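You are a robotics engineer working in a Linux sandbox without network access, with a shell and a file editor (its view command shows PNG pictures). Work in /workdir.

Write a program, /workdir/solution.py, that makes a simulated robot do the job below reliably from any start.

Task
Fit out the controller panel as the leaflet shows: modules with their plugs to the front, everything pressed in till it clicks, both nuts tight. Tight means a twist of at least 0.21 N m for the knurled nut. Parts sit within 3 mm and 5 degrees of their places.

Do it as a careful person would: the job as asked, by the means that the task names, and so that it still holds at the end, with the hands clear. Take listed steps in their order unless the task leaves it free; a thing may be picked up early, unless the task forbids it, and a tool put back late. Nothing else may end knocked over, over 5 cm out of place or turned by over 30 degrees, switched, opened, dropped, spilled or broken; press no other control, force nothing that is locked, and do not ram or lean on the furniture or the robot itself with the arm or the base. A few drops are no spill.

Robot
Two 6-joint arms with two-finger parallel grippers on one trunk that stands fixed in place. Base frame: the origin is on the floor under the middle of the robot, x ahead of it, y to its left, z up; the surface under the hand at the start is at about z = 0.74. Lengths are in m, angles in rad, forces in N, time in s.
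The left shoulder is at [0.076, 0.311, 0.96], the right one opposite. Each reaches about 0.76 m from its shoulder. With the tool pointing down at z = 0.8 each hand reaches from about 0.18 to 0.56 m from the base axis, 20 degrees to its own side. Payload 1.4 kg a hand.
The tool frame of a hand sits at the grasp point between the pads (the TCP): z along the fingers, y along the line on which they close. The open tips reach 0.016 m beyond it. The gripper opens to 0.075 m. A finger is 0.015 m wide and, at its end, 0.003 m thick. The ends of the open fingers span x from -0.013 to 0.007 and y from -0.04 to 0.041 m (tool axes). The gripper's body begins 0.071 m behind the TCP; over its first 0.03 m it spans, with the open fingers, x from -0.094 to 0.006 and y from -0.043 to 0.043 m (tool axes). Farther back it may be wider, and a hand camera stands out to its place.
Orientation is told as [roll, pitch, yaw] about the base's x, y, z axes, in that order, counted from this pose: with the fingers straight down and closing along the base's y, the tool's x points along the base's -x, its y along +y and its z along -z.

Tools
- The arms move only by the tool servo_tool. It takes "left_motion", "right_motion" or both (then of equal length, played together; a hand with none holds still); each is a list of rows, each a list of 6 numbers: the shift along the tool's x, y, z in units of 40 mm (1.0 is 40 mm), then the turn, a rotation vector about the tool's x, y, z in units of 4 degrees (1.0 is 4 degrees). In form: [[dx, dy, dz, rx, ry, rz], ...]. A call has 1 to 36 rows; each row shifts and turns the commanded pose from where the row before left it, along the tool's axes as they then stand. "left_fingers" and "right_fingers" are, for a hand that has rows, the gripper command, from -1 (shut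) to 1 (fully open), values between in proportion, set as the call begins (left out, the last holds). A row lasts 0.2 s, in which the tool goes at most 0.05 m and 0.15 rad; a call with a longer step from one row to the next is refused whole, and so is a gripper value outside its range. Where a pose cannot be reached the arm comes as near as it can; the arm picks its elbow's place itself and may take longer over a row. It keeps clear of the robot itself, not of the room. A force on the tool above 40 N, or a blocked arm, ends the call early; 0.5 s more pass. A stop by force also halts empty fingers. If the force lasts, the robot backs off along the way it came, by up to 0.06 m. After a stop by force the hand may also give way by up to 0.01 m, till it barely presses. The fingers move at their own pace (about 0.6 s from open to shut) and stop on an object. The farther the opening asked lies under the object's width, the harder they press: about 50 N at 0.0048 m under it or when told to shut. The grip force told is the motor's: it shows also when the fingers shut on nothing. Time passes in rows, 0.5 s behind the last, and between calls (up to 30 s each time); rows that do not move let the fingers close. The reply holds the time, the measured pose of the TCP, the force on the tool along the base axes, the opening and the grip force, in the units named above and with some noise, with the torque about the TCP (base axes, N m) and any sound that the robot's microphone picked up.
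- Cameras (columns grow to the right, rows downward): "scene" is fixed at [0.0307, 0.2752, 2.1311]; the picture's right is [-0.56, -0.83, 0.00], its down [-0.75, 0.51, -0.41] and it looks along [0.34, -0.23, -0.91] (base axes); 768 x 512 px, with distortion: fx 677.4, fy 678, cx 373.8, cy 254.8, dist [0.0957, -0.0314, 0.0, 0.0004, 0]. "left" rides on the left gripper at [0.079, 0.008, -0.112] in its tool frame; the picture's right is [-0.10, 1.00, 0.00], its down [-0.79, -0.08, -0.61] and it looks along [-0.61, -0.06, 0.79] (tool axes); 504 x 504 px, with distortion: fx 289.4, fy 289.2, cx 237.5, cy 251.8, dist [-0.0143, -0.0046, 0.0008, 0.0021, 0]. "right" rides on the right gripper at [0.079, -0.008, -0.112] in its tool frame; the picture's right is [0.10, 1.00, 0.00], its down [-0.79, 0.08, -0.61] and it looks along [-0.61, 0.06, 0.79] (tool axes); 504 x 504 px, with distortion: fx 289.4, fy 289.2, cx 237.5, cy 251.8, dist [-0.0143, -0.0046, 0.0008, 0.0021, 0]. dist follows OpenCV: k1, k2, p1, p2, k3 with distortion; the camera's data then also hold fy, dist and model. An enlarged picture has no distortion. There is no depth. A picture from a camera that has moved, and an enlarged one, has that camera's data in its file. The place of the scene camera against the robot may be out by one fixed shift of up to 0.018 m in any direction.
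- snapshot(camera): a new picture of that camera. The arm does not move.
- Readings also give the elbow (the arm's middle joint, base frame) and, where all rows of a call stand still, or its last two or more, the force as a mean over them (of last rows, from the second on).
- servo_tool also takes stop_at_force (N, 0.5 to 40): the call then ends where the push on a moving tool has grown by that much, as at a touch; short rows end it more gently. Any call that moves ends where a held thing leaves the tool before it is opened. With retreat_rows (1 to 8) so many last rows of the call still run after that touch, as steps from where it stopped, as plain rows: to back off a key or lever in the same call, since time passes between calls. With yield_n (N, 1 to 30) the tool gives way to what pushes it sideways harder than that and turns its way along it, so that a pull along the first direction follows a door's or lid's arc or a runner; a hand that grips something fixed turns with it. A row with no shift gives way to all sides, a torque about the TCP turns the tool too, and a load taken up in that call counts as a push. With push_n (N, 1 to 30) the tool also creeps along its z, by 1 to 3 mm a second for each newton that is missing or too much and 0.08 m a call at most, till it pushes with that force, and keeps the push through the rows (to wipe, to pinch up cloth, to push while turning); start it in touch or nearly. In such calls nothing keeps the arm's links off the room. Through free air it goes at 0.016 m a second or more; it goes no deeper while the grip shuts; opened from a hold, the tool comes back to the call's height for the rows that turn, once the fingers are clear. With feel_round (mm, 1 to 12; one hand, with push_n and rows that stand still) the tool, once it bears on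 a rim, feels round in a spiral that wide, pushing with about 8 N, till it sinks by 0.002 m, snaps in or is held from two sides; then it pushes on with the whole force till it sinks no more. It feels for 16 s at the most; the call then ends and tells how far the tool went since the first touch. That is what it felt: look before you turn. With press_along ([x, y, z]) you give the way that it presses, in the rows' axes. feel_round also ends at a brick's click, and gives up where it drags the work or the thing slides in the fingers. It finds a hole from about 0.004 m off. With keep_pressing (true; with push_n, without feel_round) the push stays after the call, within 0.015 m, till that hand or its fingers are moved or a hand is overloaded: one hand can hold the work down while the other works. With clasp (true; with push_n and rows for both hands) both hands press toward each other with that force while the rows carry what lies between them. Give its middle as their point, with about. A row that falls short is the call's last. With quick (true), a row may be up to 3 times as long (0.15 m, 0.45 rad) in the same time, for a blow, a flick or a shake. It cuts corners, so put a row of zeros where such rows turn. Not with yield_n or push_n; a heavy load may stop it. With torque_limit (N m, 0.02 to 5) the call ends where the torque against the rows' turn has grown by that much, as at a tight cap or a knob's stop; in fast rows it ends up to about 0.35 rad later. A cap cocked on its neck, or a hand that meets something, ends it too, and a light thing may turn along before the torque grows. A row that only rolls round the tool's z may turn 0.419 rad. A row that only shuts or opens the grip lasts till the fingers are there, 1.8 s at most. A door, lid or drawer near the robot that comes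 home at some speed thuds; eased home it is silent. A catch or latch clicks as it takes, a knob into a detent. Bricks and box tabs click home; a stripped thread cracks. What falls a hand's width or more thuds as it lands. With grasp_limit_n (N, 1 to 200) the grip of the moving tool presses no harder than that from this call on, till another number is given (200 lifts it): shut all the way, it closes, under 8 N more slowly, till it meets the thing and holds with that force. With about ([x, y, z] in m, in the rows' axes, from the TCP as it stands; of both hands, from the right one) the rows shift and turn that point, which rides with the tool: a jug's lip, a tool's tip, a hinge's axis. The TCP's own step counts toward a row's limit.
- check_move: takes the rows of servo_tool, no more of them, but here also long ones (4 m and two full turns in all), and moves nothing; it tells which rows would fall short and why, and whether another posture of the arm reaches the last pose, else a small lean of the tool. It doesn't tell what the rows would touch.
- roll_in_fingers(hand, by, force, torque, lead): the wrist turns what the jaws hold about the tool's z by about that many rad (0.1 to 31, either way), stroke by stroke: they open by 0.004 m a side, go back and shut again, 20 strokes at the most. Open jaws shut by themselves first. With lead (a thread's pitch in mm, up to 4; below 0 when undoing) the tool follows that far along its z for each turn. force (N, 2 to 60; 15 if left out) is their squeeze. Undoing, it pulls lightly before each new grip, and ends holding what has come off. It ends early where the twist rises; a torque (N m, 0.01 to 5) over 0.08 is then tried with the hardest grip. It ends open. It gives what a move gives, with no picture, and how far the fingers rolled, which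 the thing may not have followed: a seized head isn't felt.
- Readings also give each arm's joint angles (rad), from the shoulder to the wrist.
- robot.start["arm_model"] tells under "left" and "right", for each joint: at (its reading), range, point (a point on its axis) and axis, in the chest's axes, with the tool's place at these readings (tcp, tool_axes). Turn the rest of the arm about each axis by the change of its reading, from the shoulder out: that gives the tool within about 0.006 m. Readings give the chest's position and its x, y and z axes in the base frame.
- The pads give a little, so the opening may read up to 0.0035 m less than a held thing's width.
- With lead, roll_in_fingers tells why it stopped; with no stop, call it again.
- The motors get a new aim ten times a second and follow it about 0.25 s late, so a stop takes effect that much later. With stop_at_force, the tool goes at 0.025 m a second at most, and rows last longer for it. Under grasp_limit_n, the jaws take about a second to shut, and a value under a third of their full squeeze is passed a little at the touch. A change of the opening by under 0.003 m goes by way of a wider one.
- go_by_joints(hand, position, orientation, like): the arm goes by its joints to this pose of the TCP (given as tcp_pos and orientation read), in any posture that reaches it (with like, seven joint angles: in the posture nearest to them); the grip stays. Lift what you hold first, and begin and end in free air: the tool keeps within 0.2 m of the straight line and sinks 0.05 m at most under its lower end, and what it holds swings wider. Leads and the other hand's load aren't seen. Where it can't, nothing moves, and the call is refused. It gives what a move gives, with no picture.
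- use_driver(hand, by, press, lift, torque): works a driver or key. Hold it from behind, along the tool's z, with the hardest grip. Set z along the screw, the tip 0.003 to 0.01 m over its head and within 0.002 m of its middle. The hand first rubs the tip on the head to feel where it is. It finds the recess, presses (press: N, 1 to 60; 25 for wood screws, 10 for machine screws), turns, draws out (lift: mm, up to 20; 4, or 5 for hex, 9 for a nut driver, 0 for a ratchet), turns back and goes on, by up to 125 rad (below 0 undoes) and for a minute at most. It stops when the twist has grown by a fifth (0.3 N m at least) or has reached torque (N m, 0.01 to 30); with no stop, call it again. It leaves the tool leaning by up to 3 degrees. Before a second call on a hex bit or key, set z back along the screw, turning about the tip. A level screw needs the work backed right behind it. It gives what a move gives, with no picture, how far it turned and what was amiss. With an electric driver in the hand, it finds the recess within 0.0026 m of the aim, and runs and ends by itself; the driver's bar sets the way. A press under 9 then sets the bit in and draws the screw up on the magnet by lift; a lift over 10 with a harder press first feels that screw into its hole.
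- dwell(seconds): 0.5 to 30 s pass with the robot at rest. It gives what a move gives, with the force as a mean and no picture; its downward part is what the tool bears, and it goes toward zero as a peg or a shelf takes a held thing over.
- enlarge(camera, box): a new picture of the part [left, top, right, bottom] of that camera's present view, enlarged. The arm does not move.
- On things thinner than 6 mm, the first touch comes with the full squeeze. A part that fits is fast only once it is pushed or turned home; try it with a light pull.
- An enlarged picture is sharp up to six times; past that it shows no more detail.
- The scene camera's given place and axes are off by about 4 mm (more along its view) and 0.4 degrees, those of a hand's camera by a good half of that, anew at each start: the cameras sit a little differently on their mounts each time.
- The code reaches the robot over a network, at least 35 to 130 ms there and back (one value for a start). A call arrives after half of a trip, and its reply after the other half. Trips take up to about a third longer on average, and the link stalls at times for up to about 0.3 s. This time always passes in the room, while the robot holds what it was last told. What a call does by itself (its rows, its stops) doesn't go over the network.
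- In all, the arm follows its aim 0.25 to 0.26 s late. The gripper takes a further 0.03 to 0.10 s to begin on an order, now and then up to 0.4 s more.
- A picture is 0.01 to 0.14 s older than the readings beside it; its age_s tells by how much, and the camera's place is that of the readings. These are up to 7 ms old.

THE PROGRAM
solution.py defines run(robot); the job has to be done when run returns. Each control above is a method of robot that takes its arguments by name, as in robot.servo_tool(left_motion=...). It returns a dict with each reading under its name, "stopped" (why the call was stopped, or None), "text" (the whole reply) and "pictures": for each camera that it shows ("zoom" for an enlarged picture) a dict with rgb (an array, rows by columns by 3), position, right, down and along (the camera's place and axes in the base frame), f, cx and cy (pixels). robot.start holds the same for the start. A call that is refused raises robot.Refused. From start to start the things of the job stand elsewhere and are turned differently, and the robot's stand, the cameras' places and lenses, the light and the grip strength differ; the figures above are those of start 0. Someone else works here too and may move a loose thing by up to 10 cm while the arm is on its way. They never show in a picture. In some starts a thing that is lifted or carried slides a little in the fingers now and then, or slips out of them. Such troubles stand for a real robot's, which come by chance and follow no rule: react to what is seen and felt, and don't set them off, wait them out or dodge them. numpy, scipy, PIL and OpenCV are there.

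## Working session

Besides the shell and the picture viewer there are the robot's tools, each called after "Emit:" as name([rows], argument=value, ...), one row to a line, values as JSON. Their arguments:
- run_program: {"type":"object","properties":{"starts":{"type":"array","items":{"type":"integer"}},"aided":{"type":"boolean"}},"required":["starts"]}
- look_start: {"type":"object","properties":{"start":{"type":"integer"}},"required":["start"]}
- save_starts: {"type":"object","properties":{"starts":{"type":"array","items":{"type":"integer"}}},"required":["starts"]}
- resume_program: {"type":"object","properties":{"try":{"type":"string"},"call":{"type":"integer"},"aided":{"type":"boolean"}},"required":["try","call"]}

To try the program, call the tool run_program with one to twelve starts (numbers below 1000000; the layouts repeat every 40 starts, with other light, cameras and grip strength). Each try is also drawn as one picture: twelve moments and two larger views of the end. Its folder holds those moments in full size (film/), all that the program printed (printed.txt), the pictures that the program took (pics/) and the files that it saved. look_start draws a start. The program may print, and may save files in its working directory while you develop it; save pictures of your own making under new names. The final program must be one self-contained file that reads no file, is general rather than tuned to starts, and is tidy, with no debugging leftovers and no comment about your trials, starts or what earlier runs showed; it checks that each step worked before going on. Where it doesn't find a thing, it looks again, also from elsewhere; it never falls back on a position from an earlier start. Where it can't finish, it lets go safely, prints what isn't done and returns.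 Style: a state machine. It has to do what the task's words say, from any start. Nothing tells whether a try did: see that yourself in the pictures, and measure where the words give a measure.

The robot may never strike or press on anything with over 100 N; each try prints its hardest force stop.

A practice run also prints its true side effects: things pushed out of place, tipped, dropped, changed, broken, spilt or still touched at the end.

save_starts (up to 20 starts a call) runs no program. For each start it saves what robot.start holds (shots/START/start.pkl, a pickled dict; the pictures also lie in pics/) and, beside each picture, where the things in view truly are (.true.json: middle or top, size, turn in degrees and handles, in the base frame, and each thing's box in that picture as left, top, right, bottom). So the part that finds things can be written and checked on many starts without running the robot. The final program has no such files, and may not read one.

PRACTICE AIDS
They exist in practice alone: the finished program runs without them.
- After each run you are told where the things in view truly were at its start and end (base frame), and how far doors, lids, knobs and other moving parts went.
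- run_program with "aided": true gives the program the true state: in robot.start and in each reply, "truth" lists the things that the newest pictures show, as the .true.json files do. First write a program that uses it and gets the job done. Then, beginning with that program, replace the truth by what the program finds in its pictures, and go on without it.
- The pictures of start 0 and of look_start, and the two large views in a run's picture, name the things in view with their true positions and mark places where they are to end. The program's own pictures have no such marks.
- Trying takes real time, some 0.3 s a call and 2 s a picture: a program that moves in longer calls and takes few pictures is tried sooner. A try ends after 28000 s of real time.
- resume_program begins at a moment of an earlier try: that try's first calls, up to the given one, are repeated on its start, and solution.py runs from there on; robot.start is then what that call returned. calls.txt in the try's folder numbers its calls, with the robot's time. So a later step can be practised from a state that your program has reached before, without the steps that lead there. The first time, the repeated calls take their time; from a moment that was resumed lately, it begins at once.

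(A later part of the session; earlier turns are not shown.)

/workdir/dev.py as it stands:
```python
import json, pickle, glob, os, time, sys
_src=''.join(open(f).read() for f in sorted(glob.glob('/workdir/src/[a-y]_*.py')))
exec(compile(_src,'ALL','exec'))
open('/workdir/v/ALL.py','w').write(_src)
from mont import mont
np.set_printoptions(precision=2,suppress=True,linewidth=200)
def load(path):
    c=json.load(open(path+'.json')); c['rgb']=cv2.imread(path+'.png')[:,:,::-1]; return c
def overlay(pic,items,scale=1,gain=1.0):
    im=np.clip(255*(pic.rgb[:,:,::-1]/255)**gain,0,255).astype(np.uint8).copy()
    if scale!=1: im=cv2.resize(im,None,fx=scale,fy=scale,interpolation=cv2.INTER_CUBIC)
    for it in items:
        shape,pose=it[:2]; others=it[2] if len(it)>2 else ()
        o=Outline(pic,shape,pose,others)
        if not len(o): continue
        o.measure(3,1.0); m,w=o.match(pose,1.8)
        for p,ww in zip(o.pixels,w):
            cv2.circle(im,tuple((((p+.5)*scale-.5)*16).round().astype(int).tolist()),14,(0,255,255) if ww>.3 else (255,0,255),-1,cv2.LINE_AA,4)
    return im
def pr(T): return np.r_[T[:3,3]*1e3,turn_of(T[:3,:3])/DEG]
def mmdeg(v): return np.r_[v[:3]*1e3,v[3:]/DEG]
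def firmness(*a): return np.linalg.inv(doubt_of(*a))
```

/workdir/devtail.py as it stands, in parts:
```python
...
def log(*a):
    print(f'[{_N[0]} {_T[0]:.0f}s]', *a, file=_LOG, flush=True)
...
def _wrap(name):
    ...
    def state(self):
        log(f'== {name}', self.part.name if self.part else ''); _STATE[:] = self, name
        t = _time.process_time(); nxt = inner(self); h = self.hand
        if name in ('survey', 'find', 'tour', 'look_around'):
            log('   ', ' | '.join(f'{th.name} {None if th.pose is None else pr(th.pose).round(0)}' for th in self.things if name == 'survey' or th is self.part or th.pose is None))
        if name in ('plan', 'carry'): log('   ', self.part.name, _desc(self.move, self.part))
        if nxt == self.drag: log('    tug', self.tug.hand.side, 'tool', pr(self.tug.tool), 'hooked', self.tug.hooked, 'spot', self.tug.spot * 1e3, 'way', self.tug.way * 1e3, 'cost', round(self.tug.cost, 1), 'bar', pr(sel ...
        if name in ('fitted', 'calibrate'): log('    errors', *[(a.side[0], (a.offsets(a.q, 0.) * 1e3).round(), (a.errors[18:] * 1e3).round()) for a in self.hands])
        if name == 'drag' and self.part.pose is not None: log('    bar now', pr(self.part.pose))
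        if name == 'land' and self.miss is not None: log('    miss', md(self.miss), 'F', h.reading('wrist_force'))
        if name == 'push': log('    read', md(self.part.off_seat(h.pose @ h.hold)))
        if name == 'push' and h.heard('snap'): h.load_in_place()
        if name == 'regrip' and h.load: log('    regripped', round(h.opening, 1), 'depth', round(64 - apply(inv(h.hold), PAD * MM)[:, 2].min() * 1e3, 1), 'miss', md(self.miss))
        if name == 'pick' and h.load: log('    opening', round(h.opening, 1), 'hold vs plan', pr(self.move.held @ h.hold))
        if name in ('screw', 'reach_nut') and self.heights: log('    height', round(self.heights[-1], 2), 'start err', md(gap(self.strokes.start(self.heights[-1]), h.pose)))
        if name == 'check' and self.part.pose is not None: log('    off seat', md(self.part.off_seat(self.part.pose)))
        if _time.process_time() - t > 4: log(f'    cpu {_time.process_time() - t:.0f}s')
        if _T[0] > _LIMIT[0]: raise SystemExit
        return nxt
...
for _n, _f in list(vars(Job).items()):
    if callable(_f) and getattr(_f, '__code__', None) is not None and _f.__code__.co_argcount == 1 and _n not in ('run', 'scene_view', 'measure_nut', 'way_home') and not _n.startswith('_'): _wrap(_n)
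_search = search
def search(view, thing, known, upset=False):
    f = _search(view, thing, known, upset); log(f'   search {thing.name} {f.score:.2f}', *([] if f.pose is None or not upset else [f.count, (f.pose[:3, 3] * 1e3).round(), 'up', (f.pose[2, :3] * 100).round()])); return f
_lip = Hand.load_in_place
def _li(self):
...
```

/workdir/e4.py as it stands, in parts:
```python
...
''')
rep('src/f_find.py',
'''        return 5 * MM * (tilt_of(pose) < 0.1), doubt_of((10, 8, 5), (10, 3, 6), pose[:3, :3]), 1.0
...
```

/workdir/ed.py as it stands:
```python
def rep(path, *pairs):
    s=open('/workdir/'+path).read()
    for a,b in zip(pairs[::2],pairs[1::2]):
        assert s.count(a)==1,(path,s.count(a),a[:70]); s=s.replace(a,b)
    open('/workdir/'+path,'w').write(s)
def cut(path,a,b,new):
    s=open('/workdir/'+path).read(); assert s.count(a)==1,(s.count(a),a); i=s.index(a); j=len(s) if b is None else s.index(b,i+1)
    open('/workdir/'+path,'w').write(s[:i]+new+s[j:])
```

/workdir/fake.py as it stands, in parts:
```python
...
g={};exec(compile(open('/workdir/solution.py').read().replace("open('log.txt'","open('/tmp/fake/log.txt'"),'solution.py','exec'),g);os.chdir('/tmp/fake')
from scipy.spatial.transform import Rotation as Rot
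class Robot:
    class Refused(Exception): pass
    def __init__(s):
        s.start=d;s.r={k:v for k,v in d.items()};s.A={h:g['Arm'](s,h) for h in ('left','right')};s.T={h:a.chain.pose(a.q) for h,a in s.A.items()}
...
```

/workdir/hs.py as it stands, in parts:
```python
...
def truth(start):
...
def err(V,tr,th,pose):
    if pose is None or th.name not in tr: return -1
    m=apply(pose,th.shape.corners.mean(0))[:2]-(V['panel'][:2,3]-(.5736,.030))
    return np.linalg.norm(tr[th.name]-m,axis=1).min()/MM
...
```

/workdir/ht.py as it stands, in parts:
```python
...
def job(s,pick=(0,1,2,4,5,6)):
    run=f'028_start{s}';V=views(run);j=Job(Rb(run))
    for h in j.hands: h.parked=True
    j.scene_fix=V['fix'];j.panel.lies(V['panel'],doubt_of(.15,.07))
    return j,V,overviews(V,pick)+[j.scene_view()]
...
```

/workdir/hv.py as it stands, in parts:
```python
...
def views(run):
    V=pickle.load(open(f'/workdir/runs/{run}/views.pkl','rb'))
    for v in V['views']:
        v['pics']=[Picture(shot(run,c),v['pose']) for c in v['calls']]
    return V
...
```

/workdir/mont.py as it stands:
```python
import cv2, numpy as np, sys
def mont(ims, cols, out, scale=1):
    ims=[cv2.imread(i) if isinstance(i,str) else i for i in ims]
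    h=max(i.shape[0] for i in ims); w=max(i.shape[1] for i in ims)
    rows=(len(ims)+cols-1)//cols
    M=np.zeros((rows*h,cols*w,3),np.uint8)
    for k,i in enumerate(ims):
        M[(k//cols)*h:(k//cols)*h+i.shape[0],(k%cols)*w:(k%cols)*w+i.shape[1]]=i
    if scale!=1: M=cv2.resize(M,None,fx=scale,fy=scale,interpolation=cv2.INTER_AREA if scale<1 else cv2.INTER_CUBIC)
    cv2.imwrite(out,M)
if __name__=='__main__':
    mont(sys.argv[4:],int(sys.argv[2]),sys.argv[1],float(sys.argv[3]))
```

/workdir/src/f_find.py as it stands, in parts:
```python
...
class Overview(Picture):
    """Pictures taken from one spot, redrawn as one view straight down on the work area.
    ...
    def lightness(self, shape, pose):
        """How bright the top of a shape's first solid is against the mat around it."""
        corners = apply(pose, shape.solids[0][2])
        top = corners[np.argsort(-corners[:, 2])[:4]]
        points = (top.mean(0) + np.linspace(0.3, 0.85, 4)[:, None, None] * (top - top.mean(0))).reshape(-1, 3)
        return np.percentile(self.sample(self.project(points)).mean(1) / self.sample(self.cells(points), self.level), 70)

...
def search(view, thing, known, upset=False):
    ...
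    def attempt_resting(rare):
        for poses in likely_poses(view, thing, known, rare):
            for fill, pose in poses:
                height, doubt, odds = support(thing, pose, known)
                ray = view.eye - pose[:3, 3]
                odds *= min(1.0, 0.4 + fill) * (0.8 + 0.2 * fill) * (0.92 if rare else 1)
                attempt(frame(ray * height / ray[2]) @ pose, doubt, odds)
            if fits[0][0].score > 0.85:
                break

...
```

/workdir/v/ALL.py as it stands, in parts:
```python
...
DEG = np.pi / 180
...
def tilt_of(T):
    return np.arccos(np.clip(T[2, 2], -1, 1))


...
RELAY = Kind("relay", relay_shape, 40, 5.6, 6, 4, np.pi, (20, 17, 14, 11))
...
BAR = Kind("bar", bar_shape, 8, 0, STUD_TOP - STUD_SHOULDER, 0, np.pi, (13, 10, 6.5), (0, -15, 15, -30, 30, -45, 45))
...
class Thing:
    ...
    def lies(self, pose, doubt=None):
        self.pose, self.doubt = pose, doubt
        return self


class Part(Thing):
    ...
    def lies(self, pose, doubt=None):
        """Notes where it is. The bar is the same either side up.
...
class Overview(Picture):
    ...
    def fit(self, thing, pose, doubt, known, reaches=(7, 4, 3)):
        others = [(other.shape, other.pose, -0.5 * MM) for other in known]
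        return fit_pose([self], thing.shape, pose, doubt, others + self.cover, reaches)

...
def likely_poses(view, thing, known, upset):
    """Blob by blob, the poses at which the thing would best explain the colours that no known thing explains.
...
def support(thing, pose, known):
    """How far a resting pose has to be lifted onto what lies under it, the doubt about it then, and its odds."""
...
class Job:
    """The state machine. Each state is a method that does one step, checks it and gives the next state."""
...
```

```bash
cd /workdir && (python ht.py 177 173 89 > v/o1.txt 2>&1 &) ; python ht.py 172 162 88 > v/o2.txt 2>&1; sleep 15; cat v/o1.txt v/o2.txt
```

```text
177 64s 26 pr92v3 fr93v0 r70v2 gm92v3L1.57 wm77v4L2.26 ym90v4 bm83v5 rm93v4 gp74v4L1.42 wp99v3L2.11 yp85v3 bp92v3 rp96v3 or97v0 tr96v0 tr97v0 or97v0 yf93v0 gf97v0 rf91v0 tb88v1 bn86v0[ 0.54 -0.38] bn87v1[ 0.57 -0.31]
173 56s 24 pr86v3 fr93v1 r61v0 gm90v3L1.55 wm92v4L1.99 ym93v3 bm85v3 rm80v4 gp84v6L1.35 wp100v3L2.05 yp91v3 bp86v3 rp97v3 or96v0 tr96v0 tr93v0 or96v0 yf93v1 gf98v0 rf95v0 tb95v1 bn87v0[ 0.57 -0.36] bn85v2[ 0.62 -0.29]
172 51s 24 pr95v3 fr91v1 r57v2 gm95v3L1.43 wm95v4L1.86 ym91v4 bm81v4 rm88v5 gp86v6L1.27 wp99v3L1.97 yp93v3 bp95v3 rp97v3 or95v0 tr94v0 tr96v0 or97v0 yf91v1 gf97v0 rf92v0 tb85v2 bn87v1[ 0.57 -0.36] bn88v1[ 0.56 -0.3 ]
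162 49s 24 pr94v3 fr96v0 r68v2 gm91v3L1.60 wm81v4L1.85 ym94v3 bm93v5 rm93v4 gp82v3L1.31 wp99v3L1.96 yp93v3 bp94v3 rp96v3 or95v0 tr96v0 tr96v0 or95v0 yf96v0 gf97v0 rf90v0 tb96v1 bn85v0[ 0.43 -0.32] bn87v1[ 0.64 -0.4 ]
88 48s 24 pr96v4 fr97v0 r65v6 gm90v3L1.44 wm90v4L1.81 ym89v4 bm86v4 rm82v4 gp87v4L1.38 wp100v3L2.01 yp93v3 bp96v4 rp96v3 or93v0 tr95v0 BAD(13) tr92v0 or92v0 yf97v0 gf97v0 rf85v0 tb95v1 bn86v0[ 0.45 -0.24] bn88v2[ 0.63 -0.32]
```

```bash
cd /workdir && sed -n 120,200p devtail.py; cat > e5.py <<'E'
from ht import *
import dev
for s in (88,162,172):
    j,V,O=job(s,(0,1));tr=truth(s)
    known=[j.panel]
    for th in [t for t in j.parts if t.kind is RELAY]:
        T=th.from_afar;view=O[0];res=[]
        for poses in likely_poses(view,T,known,False):
            for fill,pose in poses:
                h,d,o=support(T,pose,known);f=view.fit(T,pose,d,known);g=view.fit(th,f.pose,d,known,(3,))
                res.append((f.score*min(1,.4+fill)*(.8+.2*fill),f.score,fill,g.score,tilt_of(f.pose)/DEG,err(V,tr,th,f.pose),f))
            break
        res.sort(key=lambda r:-r[0]);print(s,th.name,*[np.array(r[:6]) for r in res]);known.append(th.lies(res[0][-1].pose))
E
python e5.py
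```

```text
Trouble.__init__ = _tro
_LIMIT = [2700]; _SKIP = True
def _start_number(robot):
    p = np.array(robot.start['pictures']['scene']['position'])
    return next((n for n, q in _STARTS.items() if np.linalg.norm(p - q) < 1e-3), None)
_survey = Job.calibrate
def _sv(self):
    nxt = _survey(self); n = _start_number(self.robot); keep = _PLAN.get(n)
    if keep is not None and len(self.waiting) == 20: self.waiting[:] = [self.waiting[i] for i in keep]
    return nxt
_sv.__name__ = 'calibrate'; Job.calibrate = _sv
_run = run
def run(robot):
    try: _run(Spy(robot))
    except SystemExit: print('dev time limit')
    except Exception: log(_tb.format_exc()); print(_tb.format_exc()[-600:])
    finally: _pickle.dump(dict(start={a: b for a, b in robot.start.items() if a != 'pictures'}, rec=_REC, looks=_LOOKS, fix=_FIX), open('rec.pkl', 'wb'))
# ---- deliberate drops (practice only)
_DROPPED = set(); _STATE = [None, None]
_hsend = Hand.send
def _ds(self, aims, opening=None, still=0, **k):
    job, state = _STATE; aims = np.array(aims).reshape(-1, 6)
    if self.load and job is not None and _DROPS and _start_number(job.robot) in _DROPS and id(self.load) not in _DROPPED and len(aims) > 3:
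        rng = np.random.default_rng(_start_number(job.robot) * 100 + job.parts.index(self.load) + _SEED)
        where = 'pick' if rng.random() < .45 else 'later'
        if state == 'pick' and where == 'pick' or state in ('hover', 'set_down'):
            _DROPPED.add(id(self.load)); n = max(1, int(len(aims) * (rng.uniform(.4, 1) if state == 'pick' else rng.uniform(.15, .6))))
            Arm.send(self, aims[:n]); log('    DROP', self.load.name, state, pr(self.pose @ self.hold))
            Arm.send(self, aims[n - 1], self.opening + 3.5, still=1)
            return _hsend(self, aims[n - 1], 0, still=3)
    return _hsend(self, aims, opening, still, **k)
Hand.send = _ds
# ---- toss practice: every part that is ready to go to its seat is dropped again somewhere
_TOSS = globals().get('_TOSS', set()); _TOSSED = [0]
_carry = Job.carry
def _toss(self):
    nxt = _carry(self); n = _start_number(self.robot)
    if n not in _TOSS or nxt != self.hover: return nxt
    h, part = self.hand, self.part; _TOSSED[0] += 1; rng = np.random.default_rng(n * 1000 + _TOSSED[0] + _SEED)
    log('    TOSS-OK', part.name, dict(self.tries)); self.tries.clear(); self.failures.clear(); self.tugs.clear()
    want = rng.choice([0, 90, 90, 130]) * (part.kind is NUT); best = None; here = h.pose
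    near = [t for t in self.fixtures + [self.panel] if t.pose is not None and t.pose[1, 3] * h.way > -.1]
    for k in range(400):
        xy = np.array([rng.uniform(.42, .7), h.way * rng.uniform(.15, .38)])
        if part.kind is MODULE and rng.random() < .7:
            t = near[rng.integers(len(near))]; xy = apply(t.pose, t.shape.skin[rng.integers(len(t.shape.skin))])[:2] + rng.normal(0, .012, 2)
            if xy[1] * h.way < .14: continue
        out = xy - h.chain.points[0, :2]
        T = frame((*xy, TABLE_Z + rng.uniform(.13, .16) if part.kind is MODULE else TABLE_Z + rng.uniform(.05, .13))) @ leaning(np.arctan2(out[1], out[0]) + rng.uniform(-.6, .6), rng.uniform(-50, 65) * DEG if want else np.arctan2(-here[2, 0], -here[2, 2]) + rng.normal(0, .1))
        if want: T = T @ yawed(rng.uniform(-1.5, 1.5))
        if not np.isfinite(strain(h, T[None], 45, self.planner.terrain))[0] or h.slack(T) < .15: continue
        c = abs(tilt_of(T @ h.hold) / DEG - want) * (want > 0)
        if best is None or c < best[0]: best = c, T
    h.travel(best[1]); log('    DROP', part.name, pr(h.pose @ h.hold), 'tilt', round(tilt_of(h.pose @ h.hold) / DEG))
    Arm.send(h, h.aim, h.opening + 3.5, still=1)
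    if len(self.waiting) > 1 and part.kind is MODULE: self.waiting.append(self.waiting.pop(0))
    _hsend(h, h.aim, 0, still=3)
_toss.__name__ = 'carry'; Job.carry = _toss
# ---- scene camera that doesn't show the panel, or nothing at all
_sv0 = Job.scene_view
def _svb(self):
    view = _sv0(self); n = _start_number(self.robot)
    if n in globals().get('_BLACK', ()) or n in globals().get('_BLIND', ()) and self.panel.pose is None: view.rgb[:] = 0; view.tints[:] = 0
    return view
Job.scene_view = _svb
88 orange relay [0.93 0.97 0.78 0.66 0.03 1.04] [0.92 0.97 0.73 0.66 0.03 1.04] [0.91 0.97 0.71 0.66 0.05 1.04] [ 0.69  0.73  0.71  0.42 89.95 14.69]
88 teal relay [ 0.95  1.    0.76  0.64 89.98 13.2 ] [0.92 0.95 0.85 0.61 0.23 2.25] [0.9  0.94 0.75 0.62 0.21 2.26] [0.84 0.89 0.74 0.61 0.17 2.65]
88 teal relay [0.92 0.96 0.79 0.66 0.21 0.39] [0.92 0.97 0.76 0.66 0.19 0.37] [0.91 0.96 0.75 0.66 0.23 0.42] [0.5  0.52 0.72 0.38 0.05 0.95]
88 orange relay [0.92 0.96 0.83 0.6  0.11 1.47] [0.91 0.96 0.76 0.6  0.11 1.47] [0.4  0.43 0.73 0.31 0.06 1.48] [0.37 0.39 0.7  0.26 0.03 0.22]
162 orange relay [0.95 0.98 0.82 0.67 0.09 0.93] [0.95 0.98 0.81 0.67 0.1  0.93] [0.92 0.97 0.74 0.67 0.02 0.92] [0.38 0.4  0.73 0.36 0.05 1.37]
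162 teal relay [0.96 1.   0.82 0.68 0.17 2.26] [0.95 1.   0.75 0.68 0.17 2.27] [0.92 0.97 0.71 0.68 0.12 2.25] [ 0.9   0.95  0.72  0.58 89.98 12.81]
162 teal relay [0.96 1.   0.82 0.74 0.14 1.65] [0.94 1.   0.7  0.75 0.15 1.67] [0.93 1.   0.65 0.81 0.1  1.54] [0.58 0.62 0.67 0.45 0.05 4.5 ]
162 orange relay [0.95 0.98 0.84 0.64 0.14 2.15] [0.94 0.98 0.79 0.64 0.14 2.15] [0.49 0.52 0.73 0.41 0.03 1.22] [0.46 0.49 0.75 0.37 0.04 2.38]
172 orange relay [0.95 0.99 0.84 0.73 0.07 1.65] [0.95 0.98 0.8  0.73 0.06 1.65] [0.91 0.96 0.73 0.73 0.06 1.62] [ 0.89  0.94  0.72  0.63 89.99 12.92]
172 teal relay [0.94 0.97 0.85 0.7  0.26 2.02] [0.94 0.98 0.8  0.71 0.27 2.  ] [0.64 0.67 0.76 0.51 0.04 2.99] [0.45 0.48 0.74 0.38 0.03 2.15]
172 teal relay [0.96 1.   0.8  0.77 0.12 1.33] [0.95 1.   0.77 0.77 0.12 1.34] [0.56 0.6  0.69 0.42 0.06 5.35] [0.42 0.45 0.64 0.32 0.05 1.12]
172 orange relay [0.97 1.   0.84 0.74 0.1  0.48] [ 0.72  0.76  0.77  0.65 90.   18.44] [ 0.67  0.7   0.79  0.45 89.97 17.36] [ 0.57  0.59  0.78  0.42 90.03 16.81]
```

```bash
cd /workdir && cat > e.py <<'E'
from ed import *
rep('src/f_find.py',
'''                odds *= min(1.0, 0.4 + fill) * (0.8 + 0.2 * fill) * (0.92 if rare else 1)
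''','''                unusual = rare or not upset and tilt_of(pose) > 1 and thing.kind is not BAR
                odds *= min(1.0, 0.4 + fill) * (0.8 + 0.2 * fill) * (0.92 if unusual else 1)
''')
rep('devtail.py',
"('run', 'scene_view', 'measure_nut', 'way_home')","('run', 'scene_view', 'all_views', 'measure_nut', 'way_home')",
"if name in ('survey', 'find', 'tour', 'look_around'):","if name in ('take_stock', 'find', 'tour', 'look_around'):",
"if name == 'survey' or th is self.part","if name == 'take_stock' or th is self.part",
'''_search = search
def search(view, thing, known, upset=False):
    f = _search(view, thing, known, upset); log(f'   search {thing.name} {f.score:.2f}', *([] if f.pose is None or not upset else [f.count, (f.pose[:3, 3] * 1e3).round(), 'up', (f.pose[2, :3] * 100).round()])); return f
''','''_search = search_views
def search_views(views, thing, known, upset=False):
    f, v = _search(views, thing, known, upset); log(f'   search {thing.name} {f.score:.2f}', *([] if f.pose is None else [f'v{views.index(v)}/{len(views)}', f.count, (f.pose[:3, 3] * 1e3).round(), 'up', (f.pose[2, :3] * 100).round(), f'L{v.lightness(thing.shape, f.pose):.2f}'])); return f, v
_oinit = Overview.__init__; _VIEWS = []
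def _oi(self, pictures, doubt, gripper=None, **k):
    _oinit(self, pictures, doubt, gripper, **k); _VIEWS.append(dict(call=_N[0], pics=[(p.call, p.pose.copy()) for p in pictures], doubt=doubt, tool=None if gripper is None else gripper[1]))
Overview.__init__ = _oi
''',
"looks=_LOOKS, fix=_FIX)","looks=_LOOKS, fix=_FIX, views=_VIEWS)",
"_survey = Job.calibrate","_survey = Job.take_stock",
"_sv.__name__ = 'calibrate'; Job.calibrate = _sv","_sv.__name__ = 'take_stock'; Job.take_stock = _sv")
E
python e.py; cat > plan.py <<'E'
_PLAN = {}; _TOSS = set(); _DROPS = set(); _SEED = 0
_BLIND = {43, 99}; _BLACK = {172}
E
python build.py starts.py plan.py devtail.py; cat fake.py | head -70; (python ht.py 88 > v/o1.txt 2>&1 &); time python fake.py 2>&1 | tail -8; cat v/o1.txt
```

```text
2971 lines
"""A crude stand-in robot (no physics, start pictures only) to catch programming errors before a real try."""
import pickle,json,sys,os,numpy as np,copy
os.makedirs('/tmp/fake',exist_ok=True)
d=pickle.load(open('/workdir/shots/0/start.pkl','rb'));d['truth']=json.load(open('/workdir/shots/0/pics/000_scene.true.json'))['things']
g={};exec(compile(open('/workdir/solution.py').read().replace("open('log.txt'","open('/tmp/fake/log.txt'"),'solution.py','exec'),g);os.chdir('/tmp/fake')
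from scipy.spatial.transform import Rotation as Rot
class Robot:
    class Refused(Exception): pass
    def __init__(s):
        s.start=d;s.r={k:v for k,v in d.items()};s.A={h:g['Arm'](s,h) for h in ('left','right')};s.T={h:a.chain.pose(a.q) for h,a in s.A.items()}
    def reply(s,p={}):
        s.r['left_finger_force']=s.r['right_finger_force']=50;s.r['pictures']=p;s.r['text']='';return dict(s.r)
    def servo_tool(s,**k):
        for h,a in s.A.items():
            rows=k.get(h+'_motion',[]);assert len(rows)<=36
            for r in rows:
                r=np.array(r);assert np.linalg.norm(r[:3])*.04<=.05 and np.linalg.norm(r[3:])*4*np.pi/180<=.15
                s.T[h]=s.T[h]@g['frame'](r[:3]*.04,g['turn'](r[3:]*4*np.pi/180));s.r['t']+=.2
            a.q=a.chain.inverse(s.T[h])
            if rows and a.chain.slack(a.q)<-.1: print('unreachable',h,a.chain.slack(a.q))
            s.r[h+'_tcp_pos']=s.T[h][:3,3];s.r[h+'_orientation']=Rot.from_matrix(s.T[h][:3,:3]@g['TOOL_DOWN']).as_euler('xyz');s.r[h+'_joint angles']=np.insert(a.q,2,0)
            if h+'_fingers' in k: s.r[h+'_opening']=max(.0375*(k[h+'_fingers']+1),J[0].move.width*1e-3 if J[0].move else 0)
        s.r['t']+=.6
        return s.reply()
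    def go_by_joints(s,**k): return s.reply()
    def snapshot(s,camera): return s.reply({camera:dict(d['pictures'][camera])})
    def enlarge(s,camera,box): return s.reply({'zoom':dict(d['pictures'][camera])})
g['SEEN']=-1
_f=g['_find']
def ff(pictures,shape,guess,doubt,pivot,others=(),**k):
    if len(sys.argv)>1:_f(pictures,shape,guess,doubt,pivot,others,**k)
    return g['Fit'](guess,1,100,doubt*.1)
g['_find']=ff
J=[];_ji=g['Job'].__init__
def ji(s,r): _ji(s,r);J.append(s)
g['Job'].__init__=ji
Robot.enlarge=lambda s,camera,box: s.reply({'zoom':dict(d['pictures'][camera])})
_p=g['Descent'].press
def pp(s,*a,**k): _p(s,*a,**k);(s.hand.sounds.append("snap") if a[0]>10 else 0);s.hand.send(s.path[-1]+(s.path[-1]-s.path[-2])*(1 if a[0]>10 or J[0].part.kind.name=="module" else 4))
g['Descent'].press=pp
_r=g['Descent'].run
def rr(s,*a,**k): _r(s,*a,**k);s.hand.send(s.path[-1]+(s.path[-1]-s.path[-2])*(2 if J[0].part.kind.name=='nut' else 4 if J[0].part.kind.name=='bar' else 0))
g['Descent'].run=rr
g['run'](Robot());print(os.popen('tail -3 /tmp/fake/log.txt').read())
Still running in the background as job /tmp/bash_jobs.1000/244be43f4b22 (pid 18723).
```

```bash
cd /workdir && kill -- -$(cat /tmp/bash_jobs.1000/244be43f4b22/pid); cat v/o1.txt; grep -c . /tmp/fake/log.txt; grep "==" /tmp/fake/log.txt | tail -5; cat > e.py <<'E'
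from ed import *
rep('fake.py',"J=[];_ji","_s=g['_search'];g['_search']=lambda views,*a: _s(views[-1:],*a) if len(views)>1 else (g['Fit'](None),None)\nJ=[];_ji")
E
python e.py; time timeout 400 python fake.py 2>&1 | tail -8
```

```text
88 49s 24 pr96v4 fr97v0 r65v6 gm90v3L1.44 wm90v4L1.81 ym89v4 bm86v4 rm82v4 gp87v4L1.38 wp100v3L2.01 yp93v3 bp96v4 rp96v3 or93v0 tr92v0 tr92v0 or92v0 yf97v0 gf97v0 rf85v0 tb95v1 bn86v0[ 0.45 -0.24] bn88v2[ 0.63 -0.32]
1134
[414 553s] == choose grey module
[414 553s] == find white module
[452 587s] == tour white module
[512 696s] == choose white module
[512 696s] == find white module
gave up on brass nut
gave up on brass nut
The panel is fitted out.
[1639 2311s] !!!! GIVING UP on brass nut
[1641 2314s] == choose brass nut
[1641 2314s] == finish brass nut

real	1m1.326s
user	1m4.035s
sys	0m0.658s
```

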